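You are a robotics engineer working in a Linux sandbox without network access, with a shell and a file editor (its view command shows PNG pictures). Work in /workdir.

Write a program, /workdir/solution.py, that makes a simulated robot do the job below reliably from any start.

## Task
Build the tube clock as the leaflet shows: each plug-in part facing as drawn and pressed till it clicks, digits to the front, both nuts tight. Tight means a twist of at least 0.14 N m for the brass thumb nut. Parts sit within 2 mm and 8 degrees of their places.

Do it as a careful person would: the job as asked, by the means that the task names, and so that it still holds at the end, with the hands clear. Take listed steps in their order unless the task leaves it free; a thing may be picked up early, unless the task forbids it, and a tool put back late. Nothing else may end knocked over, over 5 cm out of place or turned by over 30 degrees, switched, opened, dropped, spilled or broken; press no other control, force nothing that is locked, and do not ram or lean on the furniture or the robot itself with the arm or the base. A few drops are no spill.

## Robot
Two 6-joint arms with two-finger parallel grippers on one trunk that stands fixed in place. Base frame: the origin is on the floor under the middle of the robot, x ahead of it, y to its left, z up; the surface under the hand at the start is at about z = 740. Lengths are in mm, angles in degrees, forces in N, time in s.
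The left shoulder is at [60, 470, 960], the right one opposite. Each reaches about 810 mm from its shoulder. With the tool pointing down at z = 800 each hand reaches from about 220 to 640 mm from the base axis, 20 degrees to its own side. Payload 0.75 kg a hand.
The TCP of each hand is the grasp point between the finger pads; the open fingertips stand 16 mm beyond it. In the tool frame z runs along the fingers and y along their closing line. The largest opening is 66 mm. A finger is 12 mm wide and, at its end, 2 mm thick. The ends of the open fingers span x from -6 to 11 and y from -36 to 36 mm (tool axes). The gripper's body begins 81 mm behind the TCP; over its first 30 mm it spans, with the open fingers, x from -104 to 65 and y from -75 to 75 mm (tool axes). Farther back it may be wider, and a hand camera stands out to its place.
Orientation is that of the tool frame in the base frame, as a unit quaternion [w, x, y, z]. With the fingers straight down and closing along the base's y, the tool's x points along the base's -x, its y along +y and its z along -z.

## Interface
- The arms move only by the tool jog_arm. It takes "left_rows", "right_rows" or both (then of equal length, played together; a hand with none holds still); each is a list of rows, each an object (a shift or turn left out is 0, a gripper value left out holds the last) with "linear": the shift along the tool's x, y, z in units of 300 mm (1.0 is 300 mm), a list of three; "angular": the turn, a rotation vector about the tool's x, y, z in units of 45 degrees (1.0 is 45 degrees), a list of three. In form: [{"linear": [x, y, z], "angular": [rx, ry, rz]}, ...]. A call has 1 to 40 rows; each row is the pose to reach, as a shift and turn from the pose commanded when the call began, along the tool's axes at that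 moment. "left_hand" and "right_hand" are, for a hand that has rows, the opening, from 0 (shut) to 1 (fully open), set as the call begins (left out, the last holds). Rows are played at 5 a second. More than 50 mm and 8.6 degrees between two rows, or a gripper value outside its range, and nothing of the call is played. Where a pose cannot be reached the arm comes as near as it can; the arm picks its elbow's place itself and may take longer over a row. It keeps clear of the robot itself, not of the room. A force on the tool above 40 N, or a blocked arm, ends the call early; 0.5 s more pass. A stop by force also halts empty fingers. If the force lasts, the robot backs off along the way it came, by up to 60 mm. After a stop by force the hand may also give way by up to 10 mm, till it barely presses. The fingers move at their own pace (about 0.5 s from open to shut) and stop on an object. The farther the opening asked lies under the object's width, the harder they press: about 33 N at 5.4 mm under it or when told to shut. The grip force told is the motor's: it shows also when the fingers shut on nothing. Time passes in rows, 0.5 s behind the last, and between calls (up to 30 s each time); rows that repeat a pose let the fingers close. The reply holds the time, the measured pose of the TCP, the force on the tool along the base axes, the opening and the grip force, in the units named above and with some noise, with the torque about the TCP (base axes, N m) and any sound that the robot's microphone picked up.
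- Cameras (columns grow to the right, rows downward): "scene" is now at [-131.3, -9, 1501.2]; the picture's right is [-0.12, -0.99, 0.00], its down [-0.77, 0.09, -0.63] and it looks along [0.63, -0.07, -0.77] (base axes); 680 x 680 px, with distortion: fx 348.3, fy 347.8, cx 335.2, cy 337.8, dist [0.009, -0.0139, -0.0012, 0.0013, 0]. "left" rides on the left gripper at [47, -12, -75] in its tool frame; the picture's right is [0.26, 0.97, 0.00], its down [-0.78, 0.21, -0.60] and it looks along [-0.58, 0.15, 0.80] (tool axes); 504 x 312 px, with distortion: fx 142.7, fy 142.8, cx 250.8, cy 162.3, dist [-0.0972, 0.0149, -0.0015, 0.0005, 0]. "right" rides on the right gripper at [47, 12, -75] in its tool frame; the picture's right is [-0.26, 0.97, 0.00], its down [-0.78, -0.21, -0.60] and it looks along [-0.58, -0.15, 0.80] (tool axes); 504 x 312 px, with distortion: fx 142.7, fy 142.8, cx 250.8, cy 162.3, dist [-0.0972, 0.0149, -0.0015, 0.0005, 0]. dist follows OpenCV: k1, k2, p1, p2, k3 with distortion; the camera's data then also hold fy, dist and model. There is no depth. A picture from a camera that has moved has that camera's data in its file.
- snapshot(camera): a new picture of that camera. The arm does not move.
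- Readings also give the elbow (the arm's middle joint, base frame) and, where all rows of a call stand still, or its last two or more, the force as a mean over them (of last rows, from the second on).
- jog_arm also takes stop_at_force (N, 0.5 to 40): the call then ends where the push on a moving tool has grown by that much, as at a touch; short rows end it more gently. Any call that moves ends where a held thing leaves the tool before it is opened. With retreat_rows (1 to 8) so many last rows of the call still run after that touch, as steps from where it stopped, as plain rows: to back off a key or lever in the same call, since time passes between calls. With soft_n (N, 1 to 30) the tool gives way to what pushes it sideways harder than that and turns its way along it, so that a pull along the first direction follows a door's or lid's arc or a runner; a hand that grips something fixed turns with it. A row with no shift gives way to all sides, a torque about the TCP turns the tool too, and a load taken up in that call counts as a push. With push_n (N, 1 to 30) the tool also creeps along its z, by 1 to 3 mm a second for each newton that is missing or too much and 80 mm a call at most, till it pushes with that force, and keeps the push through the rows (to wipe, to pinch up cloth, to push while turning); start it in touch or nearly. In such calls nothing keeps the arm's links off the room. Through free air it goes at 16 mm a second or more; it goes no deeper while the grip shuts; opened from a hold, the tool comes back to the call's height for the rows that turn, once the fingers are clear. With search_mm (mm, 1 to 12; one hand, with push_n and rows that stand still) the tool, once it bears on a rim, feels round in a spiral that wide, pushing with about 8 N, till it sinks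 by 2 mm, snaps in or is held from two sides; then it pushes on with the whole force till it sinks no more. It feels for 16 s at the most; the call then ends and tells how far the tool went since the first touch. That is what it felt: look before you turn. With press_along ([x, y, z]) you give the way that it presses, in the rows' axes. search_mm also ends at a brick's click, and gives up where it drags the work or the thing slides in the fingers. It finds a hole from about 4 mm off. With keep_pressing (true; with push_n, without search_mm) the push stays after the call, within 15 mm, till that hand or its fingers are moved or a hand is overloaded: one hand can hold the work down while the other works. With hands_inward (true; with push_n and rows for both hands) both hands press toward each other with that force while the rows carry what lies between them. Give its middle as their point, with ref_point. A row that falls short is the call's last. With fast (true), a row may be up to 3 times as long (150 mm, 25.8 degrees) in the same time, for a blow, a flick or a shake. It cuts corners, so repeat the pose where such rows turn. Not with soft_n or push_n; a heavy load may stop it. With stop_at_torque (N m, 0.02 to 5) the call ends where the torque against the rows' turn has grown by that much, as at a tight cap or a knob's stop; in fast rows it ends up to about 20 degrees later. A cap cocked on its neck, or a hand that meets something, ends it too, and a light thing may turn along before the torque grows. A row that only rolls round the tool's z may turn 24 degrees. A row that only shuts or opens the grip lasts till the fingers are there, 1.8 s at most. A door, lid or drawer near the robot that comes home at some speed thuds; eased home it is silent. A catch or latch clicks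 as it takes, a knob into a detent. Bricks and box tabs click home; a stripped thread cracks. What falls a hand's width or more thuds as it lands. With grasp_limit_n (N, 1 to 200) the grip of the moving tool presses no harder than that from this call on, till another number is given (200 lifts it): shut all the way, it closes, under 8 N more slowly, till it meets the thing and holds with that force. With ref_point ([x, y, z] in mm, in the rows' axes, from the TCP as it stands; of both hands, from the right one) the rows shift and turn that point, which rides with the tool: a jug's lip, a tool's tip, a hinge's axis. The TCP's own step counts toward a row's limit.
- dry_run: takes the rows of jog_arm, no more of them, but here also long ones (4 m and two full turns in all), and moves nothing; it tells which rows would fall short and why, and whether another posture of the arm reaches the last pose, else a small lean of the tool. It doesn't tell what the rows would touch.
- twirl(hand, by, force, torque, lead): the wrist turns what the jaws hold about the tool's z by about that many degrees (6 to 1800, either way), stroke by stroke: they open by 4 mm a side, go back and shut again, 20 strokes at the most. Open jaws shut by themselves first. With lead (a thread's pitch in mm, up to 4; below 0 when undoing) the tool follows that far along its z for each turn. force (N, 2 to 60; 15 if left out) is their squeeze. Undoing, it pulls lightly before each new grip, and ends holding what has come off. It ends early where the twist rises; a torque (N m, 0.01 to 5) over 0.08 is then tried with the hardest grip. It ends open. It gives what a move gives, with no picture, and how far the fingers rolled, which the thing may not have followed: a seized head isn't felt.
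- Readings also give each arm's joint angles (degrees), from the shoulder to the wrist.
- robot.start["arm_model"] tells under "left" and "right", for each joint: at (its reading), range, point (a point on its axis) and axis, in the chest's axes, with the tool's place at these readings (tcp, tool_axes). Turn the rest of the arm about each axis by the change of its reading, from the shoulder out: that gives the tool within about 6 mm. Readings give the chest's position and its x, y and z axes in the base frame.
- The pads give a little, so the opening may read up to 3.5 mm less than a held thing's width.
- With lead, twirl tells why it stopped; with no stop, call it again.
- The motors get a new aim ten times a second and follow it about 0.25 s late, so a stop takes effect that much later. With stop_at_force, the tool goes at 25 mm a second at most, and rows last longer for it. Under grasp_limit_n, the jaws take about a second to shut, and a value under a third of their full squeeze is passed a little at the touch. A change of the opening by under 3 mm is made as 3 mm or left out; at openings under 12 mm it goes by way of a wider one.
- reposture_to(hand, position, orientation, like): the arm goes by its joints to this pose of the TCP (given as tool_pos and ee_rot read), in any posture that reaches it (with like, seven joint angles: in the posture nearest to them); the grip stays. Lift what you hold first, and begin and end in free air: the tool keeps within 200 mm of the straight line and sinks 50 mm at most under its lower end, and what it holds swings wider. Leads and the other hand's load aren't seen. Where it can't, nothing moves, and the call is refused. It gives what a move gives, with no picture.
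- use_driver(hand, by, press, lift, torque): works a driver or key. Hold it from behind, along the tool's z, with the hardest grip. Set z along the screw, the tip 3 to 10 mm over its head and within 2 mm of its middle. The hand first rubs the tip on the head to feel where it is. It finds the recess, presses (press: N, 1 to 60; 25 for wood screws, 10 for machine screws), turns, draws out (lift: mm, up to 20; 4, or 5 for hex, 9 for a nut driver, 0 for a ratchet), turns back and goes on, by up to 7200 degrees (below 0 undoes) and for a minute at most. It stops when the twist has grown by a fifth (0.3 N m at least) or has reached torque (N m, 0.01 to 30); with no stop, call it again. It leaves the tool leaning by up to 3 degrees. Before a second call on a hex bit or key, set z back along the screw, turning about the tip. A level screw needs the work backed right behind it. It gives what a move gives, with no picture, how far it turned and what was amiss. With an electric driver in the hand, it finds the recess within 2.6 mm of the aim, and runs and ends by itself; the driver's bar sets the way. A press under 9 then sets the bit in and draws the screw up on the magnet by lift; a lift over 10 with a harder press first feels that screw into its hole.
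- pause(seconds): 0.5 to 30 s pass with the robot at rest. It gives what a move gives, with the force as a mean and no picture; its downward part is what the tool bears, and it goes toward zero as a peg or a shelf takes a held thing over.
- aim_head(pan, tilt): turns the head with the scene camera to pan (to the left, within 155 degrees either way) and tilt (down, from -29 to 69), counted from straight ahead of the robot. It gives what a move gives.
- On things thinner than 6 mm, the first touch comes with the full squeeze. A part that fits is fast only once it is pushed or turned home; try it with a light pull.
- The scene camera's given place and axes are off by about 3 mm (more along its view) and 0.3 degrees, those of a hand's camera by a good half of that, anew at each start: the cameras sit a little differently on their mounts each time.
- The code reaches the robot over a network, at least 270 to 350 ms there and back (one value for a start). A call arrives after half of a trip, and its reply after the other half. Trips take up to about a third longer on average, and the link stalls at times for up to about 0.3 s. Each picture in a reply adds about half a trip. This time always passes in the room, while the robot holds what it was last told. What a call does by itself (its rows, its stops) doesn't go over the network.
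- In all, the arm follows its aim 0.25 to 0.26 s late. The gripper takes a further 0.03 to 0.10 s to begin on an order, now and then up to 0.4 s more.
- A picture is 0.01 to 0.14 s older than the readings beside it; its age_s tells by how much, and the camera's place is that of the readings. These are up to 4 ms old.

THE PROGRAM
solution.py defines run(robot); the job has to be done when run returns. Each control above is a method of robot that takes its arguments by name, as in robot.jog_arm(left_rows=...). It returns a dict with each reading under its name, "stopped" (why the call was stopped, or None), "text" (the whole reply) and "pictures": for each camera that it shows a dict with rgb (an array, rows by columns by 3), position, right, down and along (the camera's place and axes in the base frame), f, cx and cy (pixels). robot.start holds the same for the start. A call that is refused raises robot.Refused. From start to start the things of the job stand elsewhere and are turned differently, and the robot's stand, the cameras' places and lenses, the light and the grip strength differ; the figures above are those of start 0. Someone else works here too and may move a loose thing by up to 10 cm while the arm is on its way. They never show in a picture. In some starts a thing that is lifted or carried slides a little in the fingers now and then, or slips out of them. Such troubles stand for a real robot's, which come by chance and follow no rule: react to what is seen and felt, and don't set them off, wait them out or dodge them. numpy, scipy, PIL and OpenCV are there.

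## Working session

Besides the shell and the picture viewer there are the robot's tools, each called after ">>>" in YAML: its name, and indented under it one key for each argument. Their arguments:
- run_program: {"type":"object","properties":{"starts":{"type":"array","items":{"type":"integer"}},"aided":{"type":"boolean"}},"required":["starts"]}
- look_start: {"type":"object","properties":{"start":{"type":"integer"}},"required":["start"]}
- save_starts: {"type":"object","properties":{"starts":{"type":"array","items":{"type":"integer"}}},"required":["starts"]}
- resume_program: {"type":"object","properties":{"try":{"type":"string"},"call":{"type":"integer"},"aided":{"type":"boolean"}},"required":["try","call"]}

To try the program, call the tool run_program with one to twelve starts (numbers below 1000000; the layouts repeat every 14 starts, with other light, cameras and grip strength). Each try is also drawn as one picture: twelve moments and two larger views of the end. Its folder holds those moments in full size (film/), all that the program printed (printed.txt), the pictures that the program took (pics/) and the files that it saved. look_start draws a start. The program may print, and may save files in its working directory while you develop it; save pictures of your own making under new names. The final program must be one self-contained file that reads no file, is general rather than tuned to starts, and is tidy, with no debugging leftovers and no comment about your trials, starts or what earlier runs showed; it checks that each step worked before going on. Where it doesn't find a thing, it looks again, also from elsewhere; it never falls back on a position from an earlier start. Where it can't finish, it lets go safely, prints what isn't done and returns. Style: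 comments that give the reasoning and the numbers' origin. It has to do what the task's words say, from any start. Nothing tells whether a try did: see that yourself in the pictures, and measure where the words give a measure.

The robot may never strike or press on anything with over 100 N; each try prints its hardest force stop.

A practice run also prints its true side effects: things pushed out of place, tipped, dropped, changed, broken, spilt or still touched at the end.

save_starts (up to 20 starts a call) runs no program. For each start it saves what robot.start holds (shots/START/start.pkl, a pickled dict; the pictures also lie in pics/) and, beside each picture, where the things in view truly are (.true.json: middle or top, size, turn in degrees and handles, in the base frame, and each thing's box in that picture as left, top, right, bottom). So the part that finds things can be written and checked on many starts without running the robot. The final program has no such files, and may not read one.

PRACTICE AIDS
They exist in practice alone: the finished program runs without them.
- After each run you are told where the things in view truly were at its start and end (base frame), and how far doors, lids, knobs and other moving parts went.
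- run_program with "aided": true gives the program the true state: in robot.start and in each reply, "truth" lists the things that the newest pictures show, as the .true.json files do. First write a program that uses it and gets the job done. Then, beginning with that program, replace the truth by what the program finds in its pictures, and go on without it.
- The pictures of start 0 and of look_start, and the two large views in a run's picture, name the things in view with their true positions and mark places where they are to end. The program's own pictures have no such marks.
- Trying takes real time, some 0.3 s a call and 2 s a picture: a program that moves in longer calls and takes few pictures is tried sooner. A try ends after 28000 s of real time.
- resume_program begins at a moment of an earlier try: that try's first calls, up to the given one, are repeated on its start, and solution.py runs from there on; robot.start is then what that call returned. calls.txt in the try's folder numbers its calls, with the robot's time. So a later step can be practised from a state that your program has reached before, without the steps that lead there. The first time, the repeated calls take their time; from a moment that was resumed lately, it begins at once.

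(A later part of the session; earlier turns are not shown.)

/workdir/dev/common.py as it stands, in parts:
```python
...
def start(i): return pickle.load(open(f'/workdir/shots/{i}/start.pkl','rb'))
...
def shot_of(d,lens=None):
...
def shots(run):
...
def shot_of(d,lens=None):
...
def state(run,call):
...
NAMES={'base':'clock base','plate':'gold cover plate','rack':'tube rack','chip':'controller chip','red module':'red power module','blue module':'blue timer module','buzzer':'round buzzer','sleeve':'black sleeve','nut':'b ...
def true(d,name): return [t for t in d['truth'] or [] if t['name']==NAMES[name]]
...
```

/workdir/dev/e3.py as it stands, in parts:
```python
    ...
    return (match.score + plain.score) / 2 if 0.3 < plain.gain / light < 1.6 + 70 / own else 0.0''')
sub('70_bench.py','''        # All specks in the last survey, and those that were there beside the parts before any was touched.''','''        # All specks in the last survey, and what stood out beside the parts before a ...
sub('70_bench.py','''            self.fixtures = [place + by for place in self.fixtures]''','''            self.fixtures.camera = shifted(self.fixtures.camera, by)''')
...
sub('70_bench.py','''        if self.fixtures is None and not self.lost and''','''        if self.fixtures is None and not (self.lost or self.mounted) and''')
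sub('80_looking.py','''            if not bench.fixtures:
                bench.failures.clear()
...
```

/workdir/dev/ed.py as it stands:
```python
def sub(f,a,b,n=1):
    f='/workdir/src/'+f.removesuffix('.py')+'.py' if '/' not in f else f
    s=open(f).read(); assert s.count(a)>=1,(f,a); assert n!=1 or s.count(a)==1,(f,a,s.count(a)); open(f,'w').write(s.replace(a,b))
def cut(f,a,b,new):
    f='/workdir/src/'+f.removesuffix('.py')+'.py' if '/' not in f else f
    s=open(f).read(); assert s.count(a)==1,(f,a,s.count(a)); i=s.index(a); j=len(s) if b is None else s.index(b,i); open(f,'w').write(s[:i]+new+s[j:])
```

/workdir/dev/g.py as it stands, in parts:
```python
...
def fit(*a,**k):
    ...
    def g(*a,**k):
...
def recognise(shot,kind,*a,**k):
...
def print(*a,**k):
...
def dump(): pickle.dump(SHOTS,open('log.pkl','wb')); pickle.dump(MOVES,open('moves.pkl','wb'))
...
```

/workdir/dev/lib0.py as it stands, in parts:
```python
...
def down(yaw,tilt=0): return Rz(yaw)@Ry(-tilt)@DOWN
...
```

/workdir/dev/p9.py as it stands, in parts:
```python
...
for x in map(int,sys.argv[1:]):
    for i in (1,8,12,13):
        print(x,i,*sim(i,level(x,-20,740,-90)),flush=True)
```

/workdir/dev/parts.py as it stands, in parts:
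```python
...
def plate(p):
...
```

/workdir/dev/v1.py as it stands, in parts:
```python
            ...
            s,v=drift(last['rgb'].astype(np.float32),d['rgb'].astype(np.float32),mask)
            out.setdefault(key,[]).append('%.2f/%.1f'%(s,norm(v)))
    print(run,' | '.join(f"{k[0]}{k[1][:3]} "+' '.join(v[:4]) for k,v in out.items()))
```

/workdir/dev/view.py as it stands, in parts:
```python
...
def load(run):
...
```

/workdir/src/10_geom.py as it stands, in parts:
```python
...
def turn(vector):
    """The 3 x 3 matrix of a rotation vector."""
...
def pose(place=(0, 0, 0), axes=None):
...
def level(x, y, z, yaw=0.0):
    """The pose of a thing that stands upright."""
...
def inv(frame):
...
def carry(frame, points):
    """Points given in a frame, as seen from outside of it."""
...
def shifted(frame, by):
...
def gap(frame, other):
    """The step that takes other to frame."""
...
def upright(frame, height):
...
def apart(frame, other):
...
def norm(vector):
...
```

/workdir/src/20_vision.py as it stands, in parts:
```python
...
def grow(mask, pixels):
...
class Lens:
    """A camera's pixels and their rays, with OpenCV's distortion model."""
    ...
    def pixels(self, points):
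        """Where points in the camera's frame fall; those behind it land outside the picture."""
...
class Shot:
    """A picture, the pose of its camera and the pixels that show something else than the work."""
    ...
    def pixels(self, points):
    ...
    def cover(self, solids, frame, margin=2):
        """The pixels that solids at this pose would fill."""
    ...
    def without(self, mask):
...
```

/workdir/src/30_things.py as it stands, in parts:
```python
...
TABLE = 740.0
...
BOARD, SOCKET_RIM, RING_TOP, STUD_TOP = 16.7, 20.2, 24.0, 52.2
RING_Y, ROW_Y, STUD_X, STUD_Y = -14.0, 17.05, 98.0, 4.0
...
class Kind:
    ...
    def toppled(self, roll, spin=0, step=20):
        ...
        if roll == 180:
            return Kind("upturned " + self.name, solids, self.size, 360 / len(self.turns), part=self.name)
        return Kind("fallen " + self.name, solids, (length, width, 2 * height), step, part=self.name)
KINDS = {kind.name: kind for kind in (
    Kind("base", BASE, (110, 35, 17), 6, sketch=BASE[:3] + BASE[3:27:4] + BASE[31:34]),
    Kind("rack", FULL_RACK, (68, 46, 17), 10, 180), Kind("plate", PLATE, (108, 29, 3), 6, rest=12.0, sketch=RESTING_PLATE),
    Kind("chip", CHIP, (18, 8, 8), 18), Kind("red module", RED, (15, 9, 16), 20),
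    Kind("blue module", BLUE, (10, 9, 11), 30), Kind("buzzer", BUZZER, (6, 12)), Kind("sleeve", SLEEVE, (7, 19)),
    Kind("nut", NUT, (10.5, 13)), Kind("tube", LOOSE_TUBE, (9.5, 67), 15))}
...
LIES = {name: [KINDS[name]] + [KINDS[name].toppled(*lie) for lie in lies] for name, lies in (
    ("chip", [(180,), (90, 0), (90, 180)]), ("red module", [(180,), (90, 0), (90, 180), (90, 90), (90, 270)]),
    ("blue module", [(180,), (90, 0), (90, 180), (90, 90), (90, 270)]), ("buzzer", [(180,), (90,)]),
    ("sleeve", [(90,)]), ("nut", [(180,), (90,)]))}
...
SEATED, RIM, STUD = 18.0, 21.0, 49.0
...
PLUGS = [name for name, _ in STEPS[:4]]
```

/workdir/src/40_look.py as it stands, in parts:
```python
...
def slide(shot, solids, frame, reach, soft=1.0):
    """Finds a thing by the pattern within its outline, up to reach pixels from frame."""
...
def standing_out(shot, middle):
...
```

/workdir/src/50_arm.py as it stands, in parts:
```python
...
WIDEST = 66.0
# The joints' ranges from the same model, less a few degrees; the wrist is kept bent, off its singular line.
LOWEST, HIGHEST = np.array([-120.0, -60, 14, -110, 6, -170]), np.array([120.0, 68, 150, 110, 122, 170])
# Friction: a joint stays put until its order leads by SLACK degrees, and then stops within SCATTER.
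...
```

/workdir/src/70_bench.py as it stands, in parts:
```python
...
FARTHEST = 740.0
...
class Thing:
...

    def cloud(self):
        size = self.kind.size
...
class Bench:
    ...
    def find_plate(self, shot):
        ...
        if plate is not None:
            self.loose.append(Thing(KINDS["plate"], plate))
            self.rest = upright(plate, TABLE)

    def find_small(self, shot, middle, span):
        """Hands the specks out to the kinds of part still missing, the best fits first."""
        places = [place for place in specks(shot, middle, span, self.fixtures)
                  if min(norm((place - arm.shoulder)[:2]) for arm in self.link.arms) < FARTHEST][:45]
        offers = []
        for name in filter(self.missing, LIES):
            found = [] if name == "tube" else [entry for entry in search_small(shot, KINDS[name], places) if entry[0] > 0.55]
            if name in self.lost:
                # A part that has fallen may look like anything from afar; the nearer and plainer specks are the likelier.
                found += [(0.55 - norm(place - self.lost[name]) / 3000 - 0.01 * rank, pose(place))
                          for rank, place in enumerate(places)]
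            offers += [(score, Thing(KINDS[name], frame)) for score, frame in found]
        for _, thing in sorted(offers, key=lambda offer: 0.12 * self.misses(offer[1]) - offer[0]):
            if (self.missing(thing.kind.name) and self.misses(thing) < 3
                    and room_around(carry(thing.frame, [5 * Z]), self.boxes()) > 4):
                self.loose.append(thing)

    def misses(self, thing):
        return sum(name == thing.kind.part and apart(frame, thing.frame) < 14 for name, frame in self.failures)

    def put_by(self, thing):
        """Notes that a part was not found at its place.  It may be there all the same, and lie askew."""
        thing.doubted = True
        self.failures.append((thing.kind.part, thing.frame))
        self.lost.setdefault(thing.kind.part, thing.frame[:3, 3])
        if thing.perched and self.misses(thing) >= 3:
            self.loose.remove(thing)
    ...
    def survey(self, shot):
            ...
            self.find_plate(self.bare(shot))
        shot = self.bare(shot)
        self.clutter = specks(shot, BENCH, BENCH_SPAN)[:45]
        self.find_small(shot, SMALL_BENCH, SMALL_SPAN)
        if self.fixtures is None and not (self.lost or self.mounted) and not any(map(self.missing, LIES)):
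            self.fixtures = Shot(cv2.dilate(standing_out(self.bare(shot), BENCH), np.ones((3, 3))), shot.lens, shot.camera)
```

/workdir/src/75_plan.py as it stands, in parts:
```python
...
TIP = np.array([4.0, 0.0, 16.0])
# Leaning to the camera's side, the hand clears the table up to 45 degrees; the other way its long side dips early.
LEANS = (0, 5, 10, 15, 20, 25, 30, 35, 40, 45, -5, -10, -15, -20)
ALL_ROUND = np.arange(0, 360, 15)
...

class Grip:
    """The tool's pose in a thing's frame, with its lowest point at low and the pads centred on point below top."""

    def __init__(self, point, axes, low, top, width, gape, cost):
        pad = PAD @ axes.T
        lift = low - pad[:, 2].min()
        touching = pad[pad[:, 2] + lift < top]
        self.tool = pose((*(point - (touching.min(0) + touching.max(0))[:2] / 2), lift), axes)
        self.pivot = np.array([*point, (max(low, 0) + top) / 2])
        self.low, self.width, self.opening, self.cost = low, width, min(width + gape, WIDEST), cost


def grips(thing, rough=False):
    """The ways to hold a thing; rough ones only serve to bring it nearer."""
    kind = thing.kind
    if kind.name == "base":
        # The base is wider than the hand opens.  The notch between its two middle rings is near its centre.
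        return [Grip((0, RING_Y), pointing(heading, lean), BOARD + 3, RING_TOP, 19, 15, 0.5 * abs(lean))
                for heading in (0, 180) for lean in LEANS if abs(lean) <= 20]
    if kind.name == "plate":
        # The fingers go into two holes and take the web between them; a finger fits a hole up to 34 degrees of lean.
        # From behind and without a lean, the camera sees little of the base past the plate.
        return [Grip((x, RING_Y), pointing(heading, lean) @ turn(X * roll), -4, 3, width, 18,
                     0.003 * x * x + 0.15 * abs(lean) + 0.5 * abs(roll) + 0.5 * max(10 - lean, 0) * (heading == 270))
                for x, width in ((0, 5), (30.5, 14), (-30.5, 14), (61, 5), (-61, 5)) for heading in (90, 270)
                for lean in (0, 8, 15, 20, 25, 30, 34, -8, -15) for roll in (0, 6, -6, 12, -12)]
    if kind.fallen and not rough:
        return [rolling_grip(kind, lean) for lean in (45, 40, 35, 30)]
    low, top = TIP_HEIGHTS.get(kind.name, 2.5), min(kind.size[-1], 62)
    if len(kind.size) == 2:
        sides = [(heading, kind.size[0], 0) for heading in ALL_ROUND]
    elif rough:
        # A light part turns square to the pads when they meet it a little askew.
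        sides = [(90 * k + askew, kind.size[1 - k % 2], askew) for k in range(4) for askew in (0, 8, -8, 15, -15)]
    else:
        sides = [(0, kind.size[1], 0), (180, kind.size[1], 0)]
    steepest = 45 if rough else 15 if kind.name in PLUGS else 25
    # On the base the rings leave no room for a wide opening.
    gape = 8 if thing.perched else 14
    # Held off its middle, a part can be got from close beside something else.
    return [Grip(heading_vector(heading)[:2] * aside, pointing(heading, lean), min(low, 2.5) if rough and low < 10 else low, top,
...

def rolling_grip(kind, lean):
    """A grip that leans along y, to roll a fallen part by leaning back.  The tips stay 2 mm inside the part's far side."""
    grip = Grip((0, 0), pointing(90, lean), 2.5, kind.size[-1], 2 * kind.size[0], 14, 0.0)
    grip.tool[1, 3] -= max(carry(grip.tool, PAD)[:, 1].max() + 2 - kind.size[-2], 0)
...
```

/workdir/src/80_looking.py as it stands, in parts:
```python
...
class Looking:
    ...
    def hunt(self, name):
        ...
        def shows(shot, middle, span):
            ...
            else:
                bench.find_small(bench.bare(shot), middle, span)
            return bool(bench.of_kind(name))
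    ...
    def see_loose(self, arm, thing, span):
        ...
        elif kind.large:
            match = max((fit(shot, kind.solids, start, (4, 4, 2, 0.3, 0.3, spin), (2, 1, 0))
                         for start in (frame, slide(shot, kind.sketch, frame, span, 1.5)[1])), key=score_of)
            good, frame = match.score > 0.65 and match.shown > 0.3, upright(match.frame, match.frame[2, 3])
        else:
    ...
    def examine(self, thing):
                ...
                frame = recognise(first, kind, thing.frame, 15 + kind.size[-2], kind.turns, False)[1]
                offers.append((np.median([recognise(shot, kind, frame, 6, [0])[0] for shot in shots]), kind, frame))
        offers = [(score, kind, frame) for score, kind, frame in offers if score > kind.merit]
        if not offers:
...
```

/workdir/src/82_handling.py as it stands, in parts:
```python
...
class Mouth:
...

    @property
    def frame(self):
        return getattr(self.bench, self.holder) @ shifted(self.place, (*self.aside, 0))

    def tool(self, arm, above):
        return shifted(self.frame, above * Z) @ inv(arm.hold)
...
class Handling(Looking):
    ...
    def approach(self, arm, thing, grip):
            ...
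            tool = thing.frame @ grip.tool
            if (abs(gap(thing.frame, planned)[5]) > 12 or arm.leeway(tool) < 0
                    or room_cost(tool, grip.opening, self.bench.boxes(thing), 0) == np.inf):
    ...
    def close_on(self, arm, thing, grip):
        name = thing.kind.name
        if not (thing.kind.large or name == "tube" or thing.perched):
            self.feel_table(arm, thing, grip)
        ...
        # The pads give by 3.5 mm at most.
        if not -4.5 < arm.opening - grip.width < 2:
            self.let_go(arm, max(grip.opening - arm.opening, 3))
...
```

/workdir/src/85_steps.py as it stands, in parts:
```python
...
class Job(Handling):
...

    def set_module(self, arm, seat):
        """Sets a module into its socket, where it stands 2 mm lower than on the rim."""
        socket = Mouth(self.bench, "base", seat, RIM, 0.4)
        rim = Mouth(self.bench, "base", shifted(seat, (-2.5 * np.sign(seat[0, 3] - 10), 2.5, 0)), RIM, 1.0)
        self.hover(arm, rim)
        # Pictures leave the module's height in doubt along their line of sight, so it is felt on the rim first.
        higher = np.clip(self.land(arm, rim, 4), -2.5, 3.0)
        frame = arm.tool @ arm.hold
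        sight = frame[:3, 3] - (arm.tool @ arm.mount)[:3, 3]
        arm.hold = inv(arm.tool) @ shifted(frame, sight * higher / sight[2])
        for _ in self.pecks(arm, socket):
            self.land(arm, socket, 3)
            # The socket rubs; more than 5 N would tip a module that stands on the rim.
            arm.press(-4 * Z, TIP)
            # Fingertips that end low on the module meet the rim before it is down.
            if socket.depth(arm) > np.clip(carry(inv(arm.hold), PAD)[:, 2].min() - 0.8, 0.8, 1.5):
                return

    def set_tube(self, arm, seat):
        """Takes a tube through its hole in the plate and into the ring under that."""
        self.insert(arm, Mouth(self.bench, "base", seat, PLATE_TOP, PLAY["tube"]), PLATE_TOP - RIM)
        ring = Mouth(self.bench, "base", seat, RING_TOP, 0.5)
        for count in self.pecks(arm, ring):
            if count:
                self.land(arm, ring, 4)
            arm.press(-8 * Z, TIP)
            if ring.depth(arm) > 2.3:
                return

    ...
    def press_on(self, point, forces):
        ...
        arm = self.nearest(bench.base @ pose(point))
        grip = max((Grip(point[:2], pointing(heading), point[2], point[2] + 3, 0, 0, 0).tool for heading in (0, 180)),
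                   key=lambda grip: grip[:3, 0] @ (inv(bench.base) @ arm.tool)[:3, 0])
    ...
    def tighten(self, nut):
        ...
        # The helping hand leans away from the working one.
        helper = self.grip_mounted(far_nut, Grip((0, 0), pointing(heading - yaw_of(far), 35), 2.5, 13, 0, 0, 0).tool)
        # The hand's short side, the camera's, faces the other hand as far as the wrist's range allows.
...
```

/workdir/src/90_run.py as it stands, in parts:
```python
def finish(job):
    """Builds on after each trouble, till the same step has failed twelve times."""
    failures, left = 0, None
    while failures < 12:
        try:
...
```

```bash
cd /workdir/dev; export OMP_NUM_THREADS=1; cat > id0.py <<'E'
from common import *
import time
N={v:k for k,v in NAMES.items()}
SM=['chip','red module','blue module','buzzer','sleeve','nut']
TR={k:[] for k in range(14)}
def add(k,things):
    for t in things or []:
        n=N.get(t['name'])
        if n in SM and t['centre'][2]<752 and sum(a==n for a,_ in TR[k])<(2 if n in('sleeve','nut') else 1) and not any(a==n and norm(np.array(t['centre'][:2])-p)<12 for a,p in TR[k]): TR[k].append((n,np.array(t['centre'][:2])))
for f in glob.glob('/workdir/shots/*/pics/*.true.json'):
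    d=json.load(open(f)); add(int(f.split('/')[3])%14,d['things'] if isinstance(d,dict) else d)
for f in sorted(glob.glob('/workdir/runs/0[45]*/state3.pkl')):
    r=f.split('/')[3]
    for d in load(r)[:60]: add(int(r.split('start')[1])%14,d.get('truth'))
print({k:len(v) for k,v in TR.items()})
class R:
    def __init__(s,i): s.start=start(i)
D=[]
def hands(sh,job):
    h=np.zeros(sh.hidden.shape,np.uint8)
    for arm in job.arms: cv2.fillPoly(h,[cv2.convexHull(sh.pixels(carry(arm.tool,hand_points(WIDEST))).astype(np.int32))],1)
    return sh.without(grow(h,6))
def keep(tag,k,sh,b,pic):
    b.loose=[t for t in b.loose if t.racked or t.kind.large]; bs=b.bare(sh)
    D.append(dict(tag=tag,k=k,image=sh.image.astype(np.uint8),pic={a:pic[a] for a in ('f','fy','cx','cy','dist')},camera=sh.camera,hidden=bs.hidden,hands=sh.hidden,boxes=b.boxes()))
for f in sorted(glob.glob('/workdir/runs/0[45]*/state3.pkl')):
    r=f.split('/')[3]
    try: job=state(r,3)
    except Exception as e: print(r,e); continue
    b=job.bench; d=load(r)[0]
    keep(r,int(r.split('start')[1])%14,hands(Shot(d['rgb'],b.lens,camera_pose(d['picture'])),job),b,d['picture'])
for i in list(range(14))+list(range(700,714)):
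    job=Job(R(i)); b=job.bench; p=job.link.robot.start['pictures']['scene']
    sh=hands(Shot(p['rgb'],b.lens,camera_pose(p)),job)
    if not b.find_base(sh): print(i,'no base'); continue
    b.find_rack(sh.without(sh.cover(b.clock(),b.base,1))); b.find_plate(b.bare(sh))
    if b.rack is None or not b.of_kind('plate'): print(i,'rack',b.rack is not None,'plate',len(b.of_kind('plate')))
    keep(str(i),i%14,sh,b,p)
pickle.dump((D,TR),open('id.pkl','wb')); print(len(D))
E
time timeout 570 python id0.py
```

```text
{0: 8, 1: 8, 2: 8, 3: 8, 4: 8, 5: 8, 6: 8, 7: 8, 8: 8, 9: 8, 10: 8, 11: 8, 12: 8, 13: 8}Traceback (most recent call last):
  File "/workdir/dev/id0.py", line 31, in <module>
    keep(r,int(r.split('start')[1])%14,hands(Shot(d['rgb'],b.lens,camera_pose(d['picture'])),job),b,d['picture'])
    ~~~~^^^^^^^^^^^^^^^^^^^^^^^^^^^^^^^^^^^^^^^^^^^^^^^^^^^^^^^^^^^^^^^^^^^^^^^^^^^^^^^^^^^^^^^^^^^^^^^^^^^^^^^^^
  File "/workdir/dev/id0.py", line 24, in keep
    b.loose=[t for t in b.loose if t.racked or t.kind.large]; bs=b.bare(sh)
                                   ^^^^^^^^
AttributeError: 'Thing' object has no attribute 'racked'

real	0m3.763s
user	0m3.227s
sys	0m0.418s
```

```bash
cd /workdir/dev; export OMP_NUM_THREADS=1; python - <<'E'
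s=open('id0.py').read()
s=s.replace("    b=job.bench; d=load(r)[0]\n","    b=job.bench; d=load(r)[0]\n    for t in b.loose: t.racked=t.kind.name=='tube'\n")
open('id0.py','w').write(s)
E
time timeout 570 python id0.py
```

```text
{0: 8, 1: 8, 2: 8, 3: 8, 4: 8, 5: 8, 6: 8, 7: 8, 8: 8, 9: 8, 10: 8, 11: 8, 12: 8, 13: 8}
1 rack True plate 0
2 rack False plate 1
5 rack False plate 1
7 rack True plate 0
9 rack True plate 0
11 rack True plate 0
12 rack True plate 0
13 rack False plate 1
700 rack False plate 1
701 rack True plate 0
702 rack False plate 1
703 rack True plate 0
706 rack True plate 0
707 rack True plate 0
708 rack True plate 0
710 rack True plate 0
711 rack True plate 0
712 rack True plate 0
713 rack False plate 1
58
real	4m29.820s
user	4m27.988s
sys	0m1.474s
```

```bash
cd /workdir/dev; export OMP_NUM_THREADS=1; cat > id1.py <<'E'
from common import *
import multiprocessing as mp
D,TR=pickle.load(open('id.pkl','rb'))
SM=['chip','red module','blue module','buzzer','sleeve','nut']
def shot(d):
    L=Lens(dict(d['pic'],rgb=d['image'])); L.blur=.6
    return Shot(d['image'],L,d['camera'],d['hidden'])
def busy(sh,place,so):
    a=np.radians(np.arange(0,360,10))
    P=np.concatenate([place+np.c_[r*np.cos(a),r*np.sin(a),0*a+5] for r in (35,45,55)])
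    at=sh.pixels(P).T[::-1]; v=map_coordinates(so,at,order=1); h=map_coordinates(sh.hidden,at,order=0)
    return np.mean(v[~h]>20) if (~h).sum()>10 else 0.5
def one(d):
    sh=shot(d); so=standing_out(sh,BENCH); out=[]
    P=[p for p in specks(sh,SMALL_BENCH,SMALL_SPAN) if min(norm(p[:2]-(60,470)),norm(p[:2]-(60,-470)))<FARTHEST][:45]
    for n in SM:
        for s,f in search_small(sh,KINDS[n],P):
            if room_around(carry(f,[5*Z]),d['boxes'])<=4: continue
            t=min(TR[d['k']],key=lambda t:norm(t[1]-f[:2,3])); ok=norm(t[1]-f[:2,3])<22
            out.append((d['tag'],n,s,f[:2,3],t[0] if ok else None,busy(sh,f[:3,3],so)))
    return out
if __name__=='__main__':
    with mp.Pool(2) as p: R=p.map(one,D)
    pickle.dump(R,open('id1.pkl','wb'))
E
time timeout 570 python id1.py; cat > t1.py <<'E'
import pickle,numpy as np
R=pickle.load(open('id1.pkl','rb')); A=[r for x in R for r in x]
for n in ['chip','red module','blue module','buzzer','sleeve','nut']:
    T=[r for r in A if r[1]==n and r[4]==n]; F=[r for r in A if r[1]==n and r[4] is None and r[2]>.4]
    print(n,len(T),'true score',np.percentile([r[2] for r in T],[0,5,10,25,50]).round(2),'busy',np.percentile([r[5] for r in T],[50,75,90,95,100]).round(2))
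    if F: print('   false',len(F),np.percentile([r[2] for r in F],[50,90,100]).round(2),'busy',np.percentile([r[5] for r in F],[0,5,10,25,50]).round(2))
    print('   calm false',[(r[0][-7:],round(r[2],2),r[3].astype(int).tolist(),round(r[5],2)) for r in sorted(F,key=lambda r:-(r[2]-.5*r[5]))[:5]])
    print('   worst true',[(r[0][-7:],round(r[2],2),r[3].astype(int).tolist(),round(r[5],2)) for r in sorted(T,key=lambda r:(r[2]-.5*r[5]))[:5]])
E
python t1.py | sed 's/np.float64//g'
```

```text
chip 55 true score [0.49 0.7  0.73 0.78 0.81] busy [0.06 0.09 0.15 0.16 0.59]
   false 106 [0.64 0.75 0.86] busy [0.   0.02 0.06 0.12 0.21]
   calm false [('13', 0.86, [569, 244], (0.03)), ('8', 0.83, [507, -135], (0.0)), ('5', 0.86, [625, -298], (0.14)), ('start39', 0.78, [531, -521], (0.07)), ('4', 0.75, [339, 208], (0.02))]
   worst true [('start37', 0.49, [449, 45], (0.0)), ('705', 0.58, [615, -340], (0.11)), ('3', 0.84, [607, -470], (0.59)), ('start21', 0.78, [681, -332], (0.25)), ('705', 0.71, [602, -333], (0.09))]
red module 53 true score [0.41 0.71 0.72 0.75 0.81] busy [0.06 0.09 0.16 0.22 0.36]
   false 76 [0.56 0.65 0.84] busy [0.   0.08 0.09 0.14 0.22]
   calm false [('8', 0.84, [507, -135], (0.0)), ('13', 0.81, [573, 241], (0.02)), ('4', 0.71, [342, 206], (0.02)), ('5', 0.77, [621, -296], (0.15)), ('711', 0.68, [669, -153], (0.1))]
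   worst true [('start40', 0.41, [562, -293], (0.14)), ('0', 0.72, [443, -220], (0.29)), ('start21', 0.71, [499, -349], (0.16)), ('707', 0.75, [492, -351], (0.22)), ('700', 0.71, [444, -224], (0.14))]
blue module 53 true score [0.75 0.78 0.79 0.81 0.84] busy [0.05 0.1  0.15 0.27 0.36]
   false 67 [0.58 0.66 0.74] busy [0.   0.07 0.08 0.1  0.15]
   calm false [('711', 0.74, [669, -153], (0.1)), ('13', 0.65, [569, 235], (0.0)), ('5', 0.71, [621, -296], (0.15)), ('_start5', 0.7, [621, -297], (0.14)), ('start38', 0.67, [557, -518], (0.09))]
   worst true [('start39', 0.77, [458, -265], (0.3)), ('0', 0.79, [395, -186], (0.27)), ('711', 0.85, [483, -267], (0.36)), ('start25', 0.83, [470, -259], (0.27)), ('start18', 0.78, [491, -163], (0.16))]
buzzer 52 true score [0.57 0.72 0.75 0.8  0.85] busy [0.06 0.1  0.17 0.45 0.49]
   false 80 [0.54 0.6  0.67] busy [0.   0.08 0.09 0.12 0.17]
   calm false [('start38', 0.67, [544, -344], (0.05)), ('700', 0.65, [544, -452], (0.08)), ('start38', 0.62, [557, -514], (0.1)), ('4', 0.56, [339, 215], (0.0)), ('start39', 0.6, [544, -521], (0.09))]
   worst true [('711', 0.66, [583, -280], (0.47)), ('3', 0.74, [667, -223], (0.49)), ('711', 0.57, [545, -282], (0.12)), ('start17', 0.78, [672, -221], (0.45)), ('start17', 0.78, [672, -221], (0.45))]
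sleeve 112 true score [0.78 0.86 0.89 0.92 0.93] busy [0.06 0.12 0.19 0.28 0.48]
   false 46 [0.52 0.61 0.69] busy [0.   0.08 0.09 0.13 0.19]
   calm false [('start17', 0.69, [342, 268], (0.08)), ('start17', 0.69, [342, 268], (0.08)), ('703', 0.65, [326, 269], (0.08)), ('3', 0.67, [339, 266], (0.12)), ('13', 0.59, [572, 250], (0.07))]
   worst true [('12', 0.89, [747, -314], (0.48)), ('start39', 0.82, [515, -280], (0.31)), ('start40', 0.9, [746, -317], (0.45)), ('700', 0.83, [484, -231], (0.23)), ('start25', 0.88, [527, -273], (0.31))]
nut 90 true score [0.69 0.82 0.84 0.86 0.89] busy [0.04 0.12 0.28 0.33 0.48]
   false 72 [0.56 0.63 0.69] busy [0.   0.02 0.07 0.11 0.22]
   calm false [('4', 0.62, [339, 203], (0.03)), ('start39', 0.65, [535, -519], (0.1)), ('13', 0.59, [565, 235], (0.0)), ('5', 0.62, [328, -119], (0.07)), ('713', 0.66, [557, 223], (0.16))]
   worst true [('start17', 0.74, [681, -283], (0.38)), ('start17', 0.74, [681, -283], (0.38)), ('3', 0.83, [678, -284], (0.48)), ('13', 0.69, [624, -289], (0.15)), ('11', 0.81, [644, -101], (0.28))]
real	4m28.272s
user	8m22.789s
sys	0m2.589s
```

```bash
cd /workdir/dev; export OMP_NUM_THREADS=1; cat > t1.py <<'E'
from common import *
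import re
for f in sorted(glob.glob('/workdir/runs/0[45]*/out.txt')):
    r=f.split('/')[3]
    if r<'048': continue
    L=[re.match(r'  examined #(\d+) (.*?) \[(\S+) (\S+)\](.*)',l) for l in open(f)]; L=[m for m in L if m]
    if not L: continue
    S=shots(r)
    for m in L[:8 if '39' in r or '41' not in r else 1]:
        i=int(m[1]); name=m[2]; part=name.replace('fallen ','').replace('upturned ','')
        sh=[shot_of(S[j]) for j in range(i-2,i+1) if S[j]['tag']=='look_at']
        best=None
        for k in LIES[part]:
            if k.name!=name: continue
            for s0 in sh[:2]:
                F=recognise(s0,k,level(float(m[3]),float(m[4]),740),8,k.turns,False)[1]
                R=[recognise(s,k,F,6,[0]) for s in sh]; sc=np.median([a for a,_ in R])
                if best is None or sc>best[0]: best=sc,R,F
        print(r,i,name,*['%.2f/%.1f'%(a,apart(b,best[2])) for a,b in best[1]],m[5][:30],flush=True)
E
timeout 570 python t1.py
```

```text
048_start15 74 sleeve 0.98/0.2 0.98/0.0 0.96/0.9  err [-1.8 1.0 0.0]
048_start15 83 sleeve 0.98/0.0 0.97/1.5 0.97/0.8  err [-2.0 0.6 0.0]
048_start15 89 sleeve 0.97/0.0 0.97/0.3 0.97/1.0  err [-1.9 1.0 0.0]
048_start15 115 sleeve 0.98/0.5 0.99/0.0 0.98/1.0  err [-3.3 -5.2 0.0]
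048_start15 133 sleeve 0.98/0.0 0.99/0.7 0.97/0.9  err [-3.0 -8.6 0.0]
048_start23 37 upturned chip 0.71/0.1 0.88/1.3 0.83/0.5  err [-1.3 1.2] tilt 180 z [74
048_start23 43 upturned chip 0.82/1.4 0.88/0.1 0.85/2.2  err [-1.9 0.9] tilt 180 z [74
048_start23 73 fallen chip 0.60/1.1 0.48/0.1 0.76/1.9  err [-27.7 -172.5] tilt 180 z
048_start23 77 fallen chip 0.67/1.1 0.51/0.2 0.76/1.2  err [-27.7 -172.6] tilt 180 z
049_start23 6 upturned chip 0.70/1.6 0.87/0.0 0.79/2.0  err [0.0 2.1] tilt 180 z [740
049_start23 12 upturned chip 0.69/0.0 0.85/0.6 0.85/1.8  err [-1.7 3.2] tilt 180 z [74
049_start23 18 chip 0.73/0.6 0.73/0.0 0.82/0.9  err [-0.4 2.3 0.0] 1.0
049_start23 25 red module 0.93/0.4 0.92/0.0 0.87/0.8  err [0.6 1.4 -0.5] -0.2
049_start23 32 upturned buzzer 0.96/0.6 0.96/0.0 0.94/1.2  err [1.2 2.1] tilt 180 z [740
049_start23 37 upturned buzzer 0.97/0.8 0.96/0.0 0.94/1.4  err [1.2 2.0] tilt 180 z [740
049_start23 42 upturned buzzer 0.97/0.1 0.96/0.6 0.94/1.1  err [1.4 2.0] tilt 180 z [740
049_start23 47 fallen buzzer 0.77/11.1 0.84/6.3 0.65/4.9  
050_start23 34 blue module 0.71/0.1 0.90/0.4 0.90/0.4  err [0.3 1.7 -0.5] -0.4
050_start23 41 fallen red module 0.72/0.0 0.73/0.7 0.86/0.8  err [0.5 0.9] tilt 90 z [740.
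050_start23 47 red module 0.92/2.1 0.89/0.0 0.92/1.2  err [1.2 2.7 -0.5] 0.5
050_start23 54 fallen buzzer 0.86/0.6 0.88/0.0 0.94/1.5  err [1.3 0.6] tilt 90 z [738.
050_start23 60 buzzer 0.98/0.0 0.98/1.2 0.99/0.9  err [-0.1 1.2 0.0]
050_start23 67 upturned nut 0.90/1.2 0.92/0.0 0.80/1.9  err [0.7 0.3] tilt 180 z [740
050_start23 85 nut 0.93/0.0 0.92/0.2 0.96/1.0  err [1.1 1.6 0.0]
055_start37 29 chip 0.80/0.0 0.52/1.1 0.80/0.6  err [-3.0 2.8 -0.0] 1.0
055_start38 27 chip 0.82/0.5 0.90/0.0 0.91/0.2  err [2.7 5.0 0.0] -0.2
055_start39 49 fallen buzzer 0.76/7.2 0.76/0.1 0.76/15.0  
055_start39 55 fallen buzzer 0.72/6.9 0.74/0.0 0.78/14.7  
055_start39 61 fallen buzzer 0.70/0.1 0.63/5.6 0.64/10.4  
055_start39 67 fallen buzzer 0.78/0.0 0.50/6.8 0.69/3.8  
055_start39 72 fallen buzzer 0.71/5.4 0.67/0.4 0.75/1.6  
055_start39 78 fallen buzzer 0.72/4.6 0.66/0.3 0.68/14.5  
055_start39 84 fallen buzzer 0.75/0.0 0.53/6.1 0.71/6.4  
055_start39 90 fallen buzzer 0.79/5.2 0.67/0.4 0.76/1.0  
055_start40 82 nut 0.96/0.2 0.93/0.0 0.93/0.3  err [-3.4 -0.4 -0.0]
055_start40 99 nut 0.95/0.0 0.89/0.1 0.95/0.7  err [-1.7 -0.1 -0.0]
055_start40 114 nut 0.95/0.5 0.94/0.0 0.88/0.2  err [-3.3 -0.8 0.0]
055_start41 44 red module 0.91/0.7 0.89/0.0 0.92/0.8  err [6.4 0.1 0.0] 0.2
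```

```bash
cd /workdir; grep -H "no longer in the hand\|not where it was" runs/04[1-9]*/out.txt runs/05[15]*/out.txt | grep -v "055_start39" | sed 's/runs.//; s/.out.txt:>> Trouble//; s/cpu.*//' | awk '{k=$1; c[k]++; if(c[k]<=4) print}'
```

```text
043_start16: the chip is not where it was. call 90 
043_start16: the chip is not where it was. call 97 
043_start16: the chip is not where it was. call 140 
043_start16: the chip is not where it was. call 154 
043_start17: the nut is not where it was. call 432 
043_start19: the base is no longer in the hand. call 33 
043_start19: the nut is no longer in the hand. call 388 
043_start19: the nut is not where it was. call 397 
043_start19: the nut is not where it was. call 547 
043_start20: the base is no longer in the hand. call 66 
043_start20: the buzzer is not where it was. call 267 
043_start20: the buzzer is not where it was. call 281 
043_start20: the buzzer is not where it was. call 292 
043_start22: the chip is not where it was. call 68 
043_start24: the buzzer is not where it was. call 214 
043_start25: the chip is not where it was. call 69 
043_start25: the chip is not where it was. call 116 
043_start25: the chip is not where it was. call 123 
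048_start15: the base is no longer in the hand. call 29 
048_start15: the base is no longer in the hand. call 48 
048_start15: the base is no longer in the hand. call 67 
048_start23: the chip is no longer in the hand. call 229 
049_start23 the upturned buzzer is not where it was call 242 
049_start23 the upturned buzzer is not where it was call 256 
049_start23 the upturned buzzer is not where it was call 270 
049_start23 the fallen buzzer is not where it was call 295 
051_start15: the base is not where it was. call 1006 
051_start15: the base is not where it was. call 1017 
051_start15: the base is not where it was. call 1028 
051_start15: the base is not where it was. call 1065 
051_start16: the base is not where it was. call 955 
051_start16: the base is not where it was. call 970 
051_start16: the base is not where it was. call 981 
051_start16: the base is not where it was. call 989 
051_start19: the base is not where it was. call 391 
051_start19: the base is not where it was. call 1050 
051_start19: the base is not where it was. call 1058 
051_start19: the base is not where it was. call 1066 
055_start34: the base is not where it was. call 706 
055_start38: the chip is not where it was. call 68 
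055_start40: the nut is not where it was. call 497 
055_start41: the base is no longer in the hand. call 56 
```

```bash
cd /workdir/dev; cp -r ../src ../src_old_055; cat > e1.py <<'E'
from ed import *
cut('70_bench','    def find_small(self','    def misses(self','''    def find_small(self, shot, middle, span):
        """Hands the specks out to the kinds of part still missing, the best fits first.

        Most parts score over 0.7, but a neighbour or a dark mat can bring that down to what other kits' parts get.
        So the plain finds are taken out of the picture before the doubtful ones are sought.
        """
        for least in (0.7, -np.inf):
            shot, offers = self.bare(shot), []
            places, new_places = ([place for place in specks(shot, middle, span, fixtures)
                                   if min(norm((place - arm.shoulder)[:2]) for arm in self.link.arms) < FARTHEST][:45]
                                  for fixtures in (None, self.fixtures))
            for name in filter(self.missing, LIES):
                found = [] if name == "tube" else [entry for entry in search_small(shot, KINDS[name], places) if entry[0] > 0.4]
                if name in self.lost:
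                    # A fallen part may look like anything from afar; the nearer and plainer specks are the likelier.
                    found += [(0.65 - norm(place - self.lost[name]) / 1500 - 0.01 * rank, pose(place))
                              for rank, place in enumerate(new_places)]
                things = [(score, Thing(KINDS[name], frame)) for score, frame in found]
                offers += [(score - 0.2 * self.misses(thing), thing) for score, thing in things]
            for score, thing in sorted(offers, key=first_of, reverse=True):
                if (score > least and self.missing(thing.kind.name) and self.misses(thing) < 3
                        and room_around(carry(thing.frame, [5 * Z]), self.boxes()) > 4):
                    self.loose.append(thing)

''')
sub('70_bench','''        self.lost.setdefault(thing.kind.part, thing.frame[:3, 3])
        if thing.perched and''','''        # A single miss of what only the head has seen is likelier to be a mix-up than a fall.
        if thing.seen or self.misses(thing) > 1:
            self.lost.setdefault(thing.kind.part, thing.frame[:3, 3])
        if thing.perched and''')
sub('70_bench','''        shot = self.bare(shot)
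        self.clutter = specks(shot, BENCH, BENCH_SPAN)[:45]
        self.find_small(shot, SMALL_BENCH, SMALL_SPAN)
        if self.fixtures is None and not (self.lost or self.mounted) and not any(map(self.missing, LIES)):
            self.fixtures = Shot(cv2.dilate(standing_out(self.bare(shot), BENCH), np.ones((3, 3))), shot.lens, shot.camera)''','''        self.find_small(shot, SMALL_BENCH, SMALL_SPAN)
        self.clutter = specks(self.bare(shot), BENCH, BENCH_SPAN)[:45]
        if self.fixtures is None and not (self.lost or self.mounted) and not any(map(self.missing, LIES)):
            # What the parked hands hide counts as fixtures too.
            strength = np.maximum(standing_out(self.bare(shot), BENCH), np.float32(255) * shot.hidden)
            self.fixtures = Shot(cv2.dilate(strength, np.ones((3, 3))), shot.lens, shot.camera)''')
sub('70_bench','''            self.loose.append(Thing(KINDS["plate"], plate))
            self.rest = upright(plate, TABLE)''','''            self.loose.append(Thing(KINDS["plate"], plate))
            if self.rest is None:
                self.rest = upright(plate, TABLE)''')
sub('80_looking','bench.find_small(bench.bare(shot), middle, span)','bench.find_small(shot, middle, span)')
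sub('80_looking','''                offers.append((np.median([recognise(shot, kind, frame, 6, [0])[0] for shot in shots]), kind, frame))
''','''                scores, frames = zip(*(recognise(shot, kind, frame, 6, [0]) for shot in shots))
                # The views agree within 2.5 mm on what lies on the table, but not on a hole in something higher.
                spread = max(apart(frame, other) for other in frames) if kind.fallen else 0
                offers.append((np.median(scores) - 0.1 * max(spread - 2.5, 0), kind, frame))
''')
sub('80_looking','''            match = max((fit(shot, kind.solids, start, (4, 4, 2, 0.3, 0.3, spin), (2, 1, 0))
                         for start in (frame, slide(shot, kind.sketch, frame, span, 1.5)[1])), key=score_of)
''','''            # The plate lies on its rest or on the table; its size in the picture tells which.
            starts = [slide(shot, sketch, upright(frame, TABLE + rest), span, 1.5)[1]
                      for sketch, rest in ((kind.sketch, kind.rest), (kind.solids, 0))]
            match = max((fit(shot, kind.solids, start, (4, 4, 2, 0.3, 0.3, spin), (2, 1, 0)) for start in [frame] + starts),
                        key=score_of)
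''')
sub('70_bench','''    def cloud(self):''','''    @property
    def on_table(self):
        return self.frame[2, 3] < TABLE + 6 and not self.racked

    def cloud(self):''')
sub('50_arm','np.array([120.0, 68, 150','np.array([120.0, 69, 150')
sub('75_plan','''# Leaning to the camera's side, the hand clears the table up to 45 degrees; the other way its long side dips early.
LEANS = (0, 5, 10, 15, 20, 25, 30, 35, 40, 45, -5''','''# Leaning to the camera's side, the hand clears the table up to 50 degrees; the other way its long side dips early.
LEANS = (0, 5, 10, 15, 20, 25, 30, 35, 40, 45, 50, -5''')
cut('75_plan','class Grip:','def rolling_grip','''class Grip:
    """The tool's pose in a thing's frame, with its lowest point at low and the pads centred on point below top.

    The pads end up width apart, or down to narrowest if the thing may turn between them.
    """

    def __init__(self, point, axes, low, top, width=0.0, gape=0.0, cost=0.0, narrowest=None):
        pad = PAD @ axes.T
        lift = low - pad[:, 2].min()
        touching = pad[pad[:, 2] + lift < top]
        self.tool = pose((*(point - (touching.min(0) + touching.max(0))[:2] / 2), lift), axes)
        self.pivot = np.array([*point, (max(low, 0) + top) / 2])
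        self.width, self.narrowest, self.opening, self.cost = width, narrowest or width, min(width + gape, WIDEST), cost


def plate_grips(plate):
    """The fingers go into two holes and take the web between them; a finger fits a hole up to 34 degrees of lean.

    The bars of the plate's rest lie under its outer holes.  From behind and without a lean, the camera sees little
    of the base past the plate.
    """
    low, rolls = (0.3, [0]) if plate.on_table else (-4, (0, 7, -7, 14, -14, 20, -20))
    return [Grip((x, RING_Y), turn(Y * roll) @ pointing(heading, lean), low, 3, width, 18,
                 0.003 * x * x + 0.15 * abs(lean) + 0.03 * roll ** 2 + 0.5 * max(10 - lean, 0) * (heading == 270))
            for x, width in ((0, 5), (30.5, 14), (-30.5, 14)) for heading in (90, 270)
            for lean in (0, 8, 15, 20, 25, 30, 34, -8, -15) for roll in rolls]


def rough_grips(thing, gape):
    """Grips that only serve to bring a part nearer.

    A light part turns square to the pads when they meet it askew, or else it is held by its corners.  Held off its
    middle, it can be got from close beside something else.
    """
    size = thing.kind.size
    if len(size) == 2:
        sides = [(heading, 2 * size[0], 0) for heading in ALL_ROUND]
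    else:
        sides = [(90 * k + askew, 2 * np.abs(heading_vector(90 * k + askew)) @ (size[1], size[0], 0), askew)
                 for k in range(4) for askew in (0, 8, -8, 15, -15, 25, -25, 35, -35, 45)]
    low = TIP_HEIGHTS["tube"] if thing.kind.name == "tube" else 2.5
    return [Grip(heading_vector(heading)[:2] * aside, pointing(heading, lean), low, min(size[-1], 62), width, gape,
                 lean_cost(lean) + 0.3 * abs(askew) + 3 * abs(aside), 2 * min(size[:-1]) if askew else None)
            for heading, width, askew in sides if width < 50 for lean in LEANS
            for aside in ((0, 3.5, -3.5) if abs(lean) <= 10 else [0])]


def lean_cost(lean):
    return 0.15 * abs(lean) + 0.1 * max(-lean, 0) + 0.5 * max(lean - 40, 0) + 0.8 * max(lean - 45, 0)


def grips(thing, rough):
    """The ways to hold a thing."""
    kind = thing.kind
    # On the base the rings leave no room for a wide opening.
    gape = 8 if thing.perched else 14
    if kind.name == "base":
        # The base is wider than the hand opens.  The notch between its two middle rings is near its centre.
        return [Grip((0, RING_Y), pointing(heading, lean), BOARD + 3, RING_TOP, 19, 15, 0.5 * abs(lean))
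                for heading in (0, 180) for lean in LEANS if abs(lean) <= 20]
    if kind.name == "plate":
        return plate_grips(thing)
    if rough:
        return rough_grips(thing, gape)
    if kind.fallen:
        return [rolling_grip(kind, lean) for lean in (45, 40, 35, 30)]
    return [Grip((0, 0), pointing(heading, lean), TIP_HEIGHTS[kind.name], min(kind.size[-1], 62), 2 * kind.size[-2], gape,
                 lean_cost(lean))
            for heading in (ALL_ROUND if len(kind.size) == 2 else (0, 180))
            for lean in LEANS if lean <= (15 if kind.name in PLUGS else 25)]


''')
sub('75_plan','2 * kind.size[0], 14, 0.0)','2 * kind.size[0], 14)')
sub('85_steps','point[2] + 3, 0, 0, 0).tool','point[2] + 3).tool')
sub('85_steps','2.5, 13, 0, 0, 0).tool','2.5, 13).tool')
sub('82_handling','if not -4.5 < arm.opening - grip.width < 2:','if not grip.narrowest - 4.5 < arm.opening < grip.width + 2:')
sub('82_handling','if not (thing.kind.large or name == "tube" or thing.perched):','if thing.on_table and name not in ("base", "tube"):')
sub('82_handling','if (abs(gap(thing.frame, planned)[5]) > 12 or arm.leeway(tool) < 0','if ((np.abs(gap(thing.frame, planned)[[2, 5]]) > (6, 12)).any() or arm.leeway(tool) < 0')
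cut('85_steps','    def set_module(self','    def set_tube(self','''    def set_module(self, arm, seat):
        """Sets a module into its socket, where it stands 2 mm lower than on the rim."""
        socket = Mouth(self.bench, "base", seat, RIM, 0.4)
        rim = Mouth(self.bench, "base", shifted(seat, (-3 * np.sign(seat[0, 3] - 10), 3, 0)), RIM, 1.0)
        self.hover(arm, rim)
        # Pictures leave the module's height in doubt along their line of sight, so it is felt on the rim first.
        higher = np.clip(self.land(arm, rim, 4), -2.5, 3.5)
        self.raise_held(arm, higher)
        for _ in self.pecks(arm, socket):
            self.land(arm, socket, 3)
            # The socket rubs; more than 5 N would tip a module that stands on the rim.
            arm.press(-4 * Z, TIP)
            # Fingertips that end low on the module meet the rim before it is down.
            if socket.depth(arm) > np.clip(carry(inv(arm.hold), PAD)[:, 2].min() - 0.8, 0.8, 1.5):
                return
            if socket.depth(arm) < -1.2 and higher > 1.5:
                # This is the rim, and at the first touch the module had slid off it into the socket.
                self.raise_held(arm, -2)
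                higher -= 2

    @staticmethod
    def raise_held(arm, by):
        """Takes the held part to be that much higher, on the same line of sight."""
        frame = arm.tool @ arm.hold
        sight = frame[:3, 3] - (arm.tool @ arm.mount)[:3, 3]
        arm.hold = inv(arm.tool) @ shifted(frame, sight * by / sight[2])

''')
sub('90_run','twelve times','twenty times'); sub('90_run','failures < 12','failures < 20')
E
python e1.py; grep -n "\.low\b" ../src/*.py g.py | grep -v "solid.low\|self.low, self.high\|self.low," ; python - <<'E'
from common import *
a=turn(Y*14)@pointing(90,34); print(a)
E
sed -i 's/for i in (1,8,12,13):/for i in range(14):/' p9.py; time timeout 500 python p9.py 300
```

```text
[[-0.14 -0.97 -0.2 ]
 [-0.83  0.    0.56]
 [-0.54  0.24 -0.8 ]]
300 0 300,-20,-90 P7/28
300 1 300,-20,-90 blue P7/28
300 2 345,-20,-80 P24/33
300 3 342,34,-97 P68/8
300 4 300,-20,-90 P18/17
300 5 300,-20,-90 P43/14 tube
300 6 300,-20,-90 clear chip P12/21
300 7 300,-20,-90 slee plat P52/0
300 8 300,-20,-90 red  blue slee P12/21
300 9 300,-20,-90 P12/21 nut
300 10 300,-20,-90 P12/21
300 11 300,0,-90 P12/24 nut
300 12 300,-20,-90 clear chip clear blue slee P12/20
300 13 300,-20,-90 clear slee chip red  P12/21 tube
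real	3m43.183s
user	3m42.707s
sys	0m0.598s
```

```bash
cd /workdir/dev; export OMP_NUM_THREADS=1; cat > id2.py <<'E'
from common import *
import multiprocessing as mp, types
D,TR=pickle.load(open('id.pkl','rb'))
D=[d for d in D if 'start' in d['tag']]
def one(d):
    L=Lens(dict(d['pic'],rgb=d['image'])); L.blur=.6
    sh=Shot(d['image'],L,d['camera'],d['hidden'])
    b=Bench.__new__(Bench); b.link=types.SimpleNamespace(arms=[types.SimpleNamespace(shoulder=np.array([60,s*470,960.])) for s in (1,-1)])
    b.base=b.rack=b.rest=b.fixtures=None; b.loose=[];b.mounted=[];b.failures=[];b.lost={}
    b.boxes=lambda: d['boxes']+[(t.frame,t.kind.size) for t in b.loose]
    def bare(s):
        for t in b.loose: s=s.without(s.cover(t.kind.solids,t.frame,2))
        return s
    b.bare=bare
    b.find_small(sh,SMALL_BENCH,SMALL_SPAN)
    bad=[(t.kind.name,t.frame[:2,3].round().tolist()) for t in b.loose if not any(n==t.kind.name and norm(p-t.frame[:2,3])<24 for n,p in TR[d['k']])]
    return d['tag'],len(b.loose),bad
if __name__=='__main__':
    with mp.Pool(2) as p:
        for r in p.map(one,D):
            if r[1]!=8 or r[2]: print(r)
    print(len(D))
E
time timeout 570 python id2.py
```

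```text
30
real	2m26.703s
user	4m30.864s
sys	0m1.974s
```

```bash
cd /workdir/dev; export OMP_NUM_THREADS=1; cat > t2.py <<'E'
from common import *
import time
class R:
    def __init__(s,i): s.start=start(i)
job=Job(R(0)); b=job.bench; arm=job.arms[1]
for name in ('chip','red module','blue module','nut','buzzer'):
    row=[]
    for yaw in range(0,180,15) if not KINDS[name].round else (0,7):
        for d in range(745,680,-5):
            t=Thing(KINDS[name],level(60+d*np.cos(.3),-470+d*np.sin(.3),740,yaw))
            if any(reach_cost(arm,t.frame@g.tool,15)<np.inf and room_cost(t.frame@g.tool,g.opening,[DECK])<np.inf for g in grips(t,True) if g.tool[2,2]>-.8): break
        row.append(d)
    print(name,row)
row=[]
for y in (-13,-100,-200):
  for yaw in (-120,-105,-90,-75,-60):
    for d in range(780,600,-5):
        t=Thing(KINDS['plate'],level(60+np.sqrt(d*d-(470+y)**2),y,752,yaw))
        if any(reach_cost(arm,t.frame@g.tool,15)<np.inf for g in grips(t,True)): break
    row.append(d)
print(row)
E
time timeout 570 python t2.py
```

```text
chip [730, 730, 730, 730, 730, 730, 730, 730, 730, 730, 730, 730]
red module [725, 725, 725, 725, 725, 725, 725, 725, 725, 725, 725, 725]
blue module [725, 725, 725, 725, 725, 725, 725, 725, 725, 725, 725, 725]
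nut [725, 725]
buzzer [725, 725]
[710, 735, 740, 740, 720, 725, 740, 740, 730, 715, 735, 745, 735, 720, 720]
real	0m25.866s
user	0m25.682s
sys	0m0.164s
```

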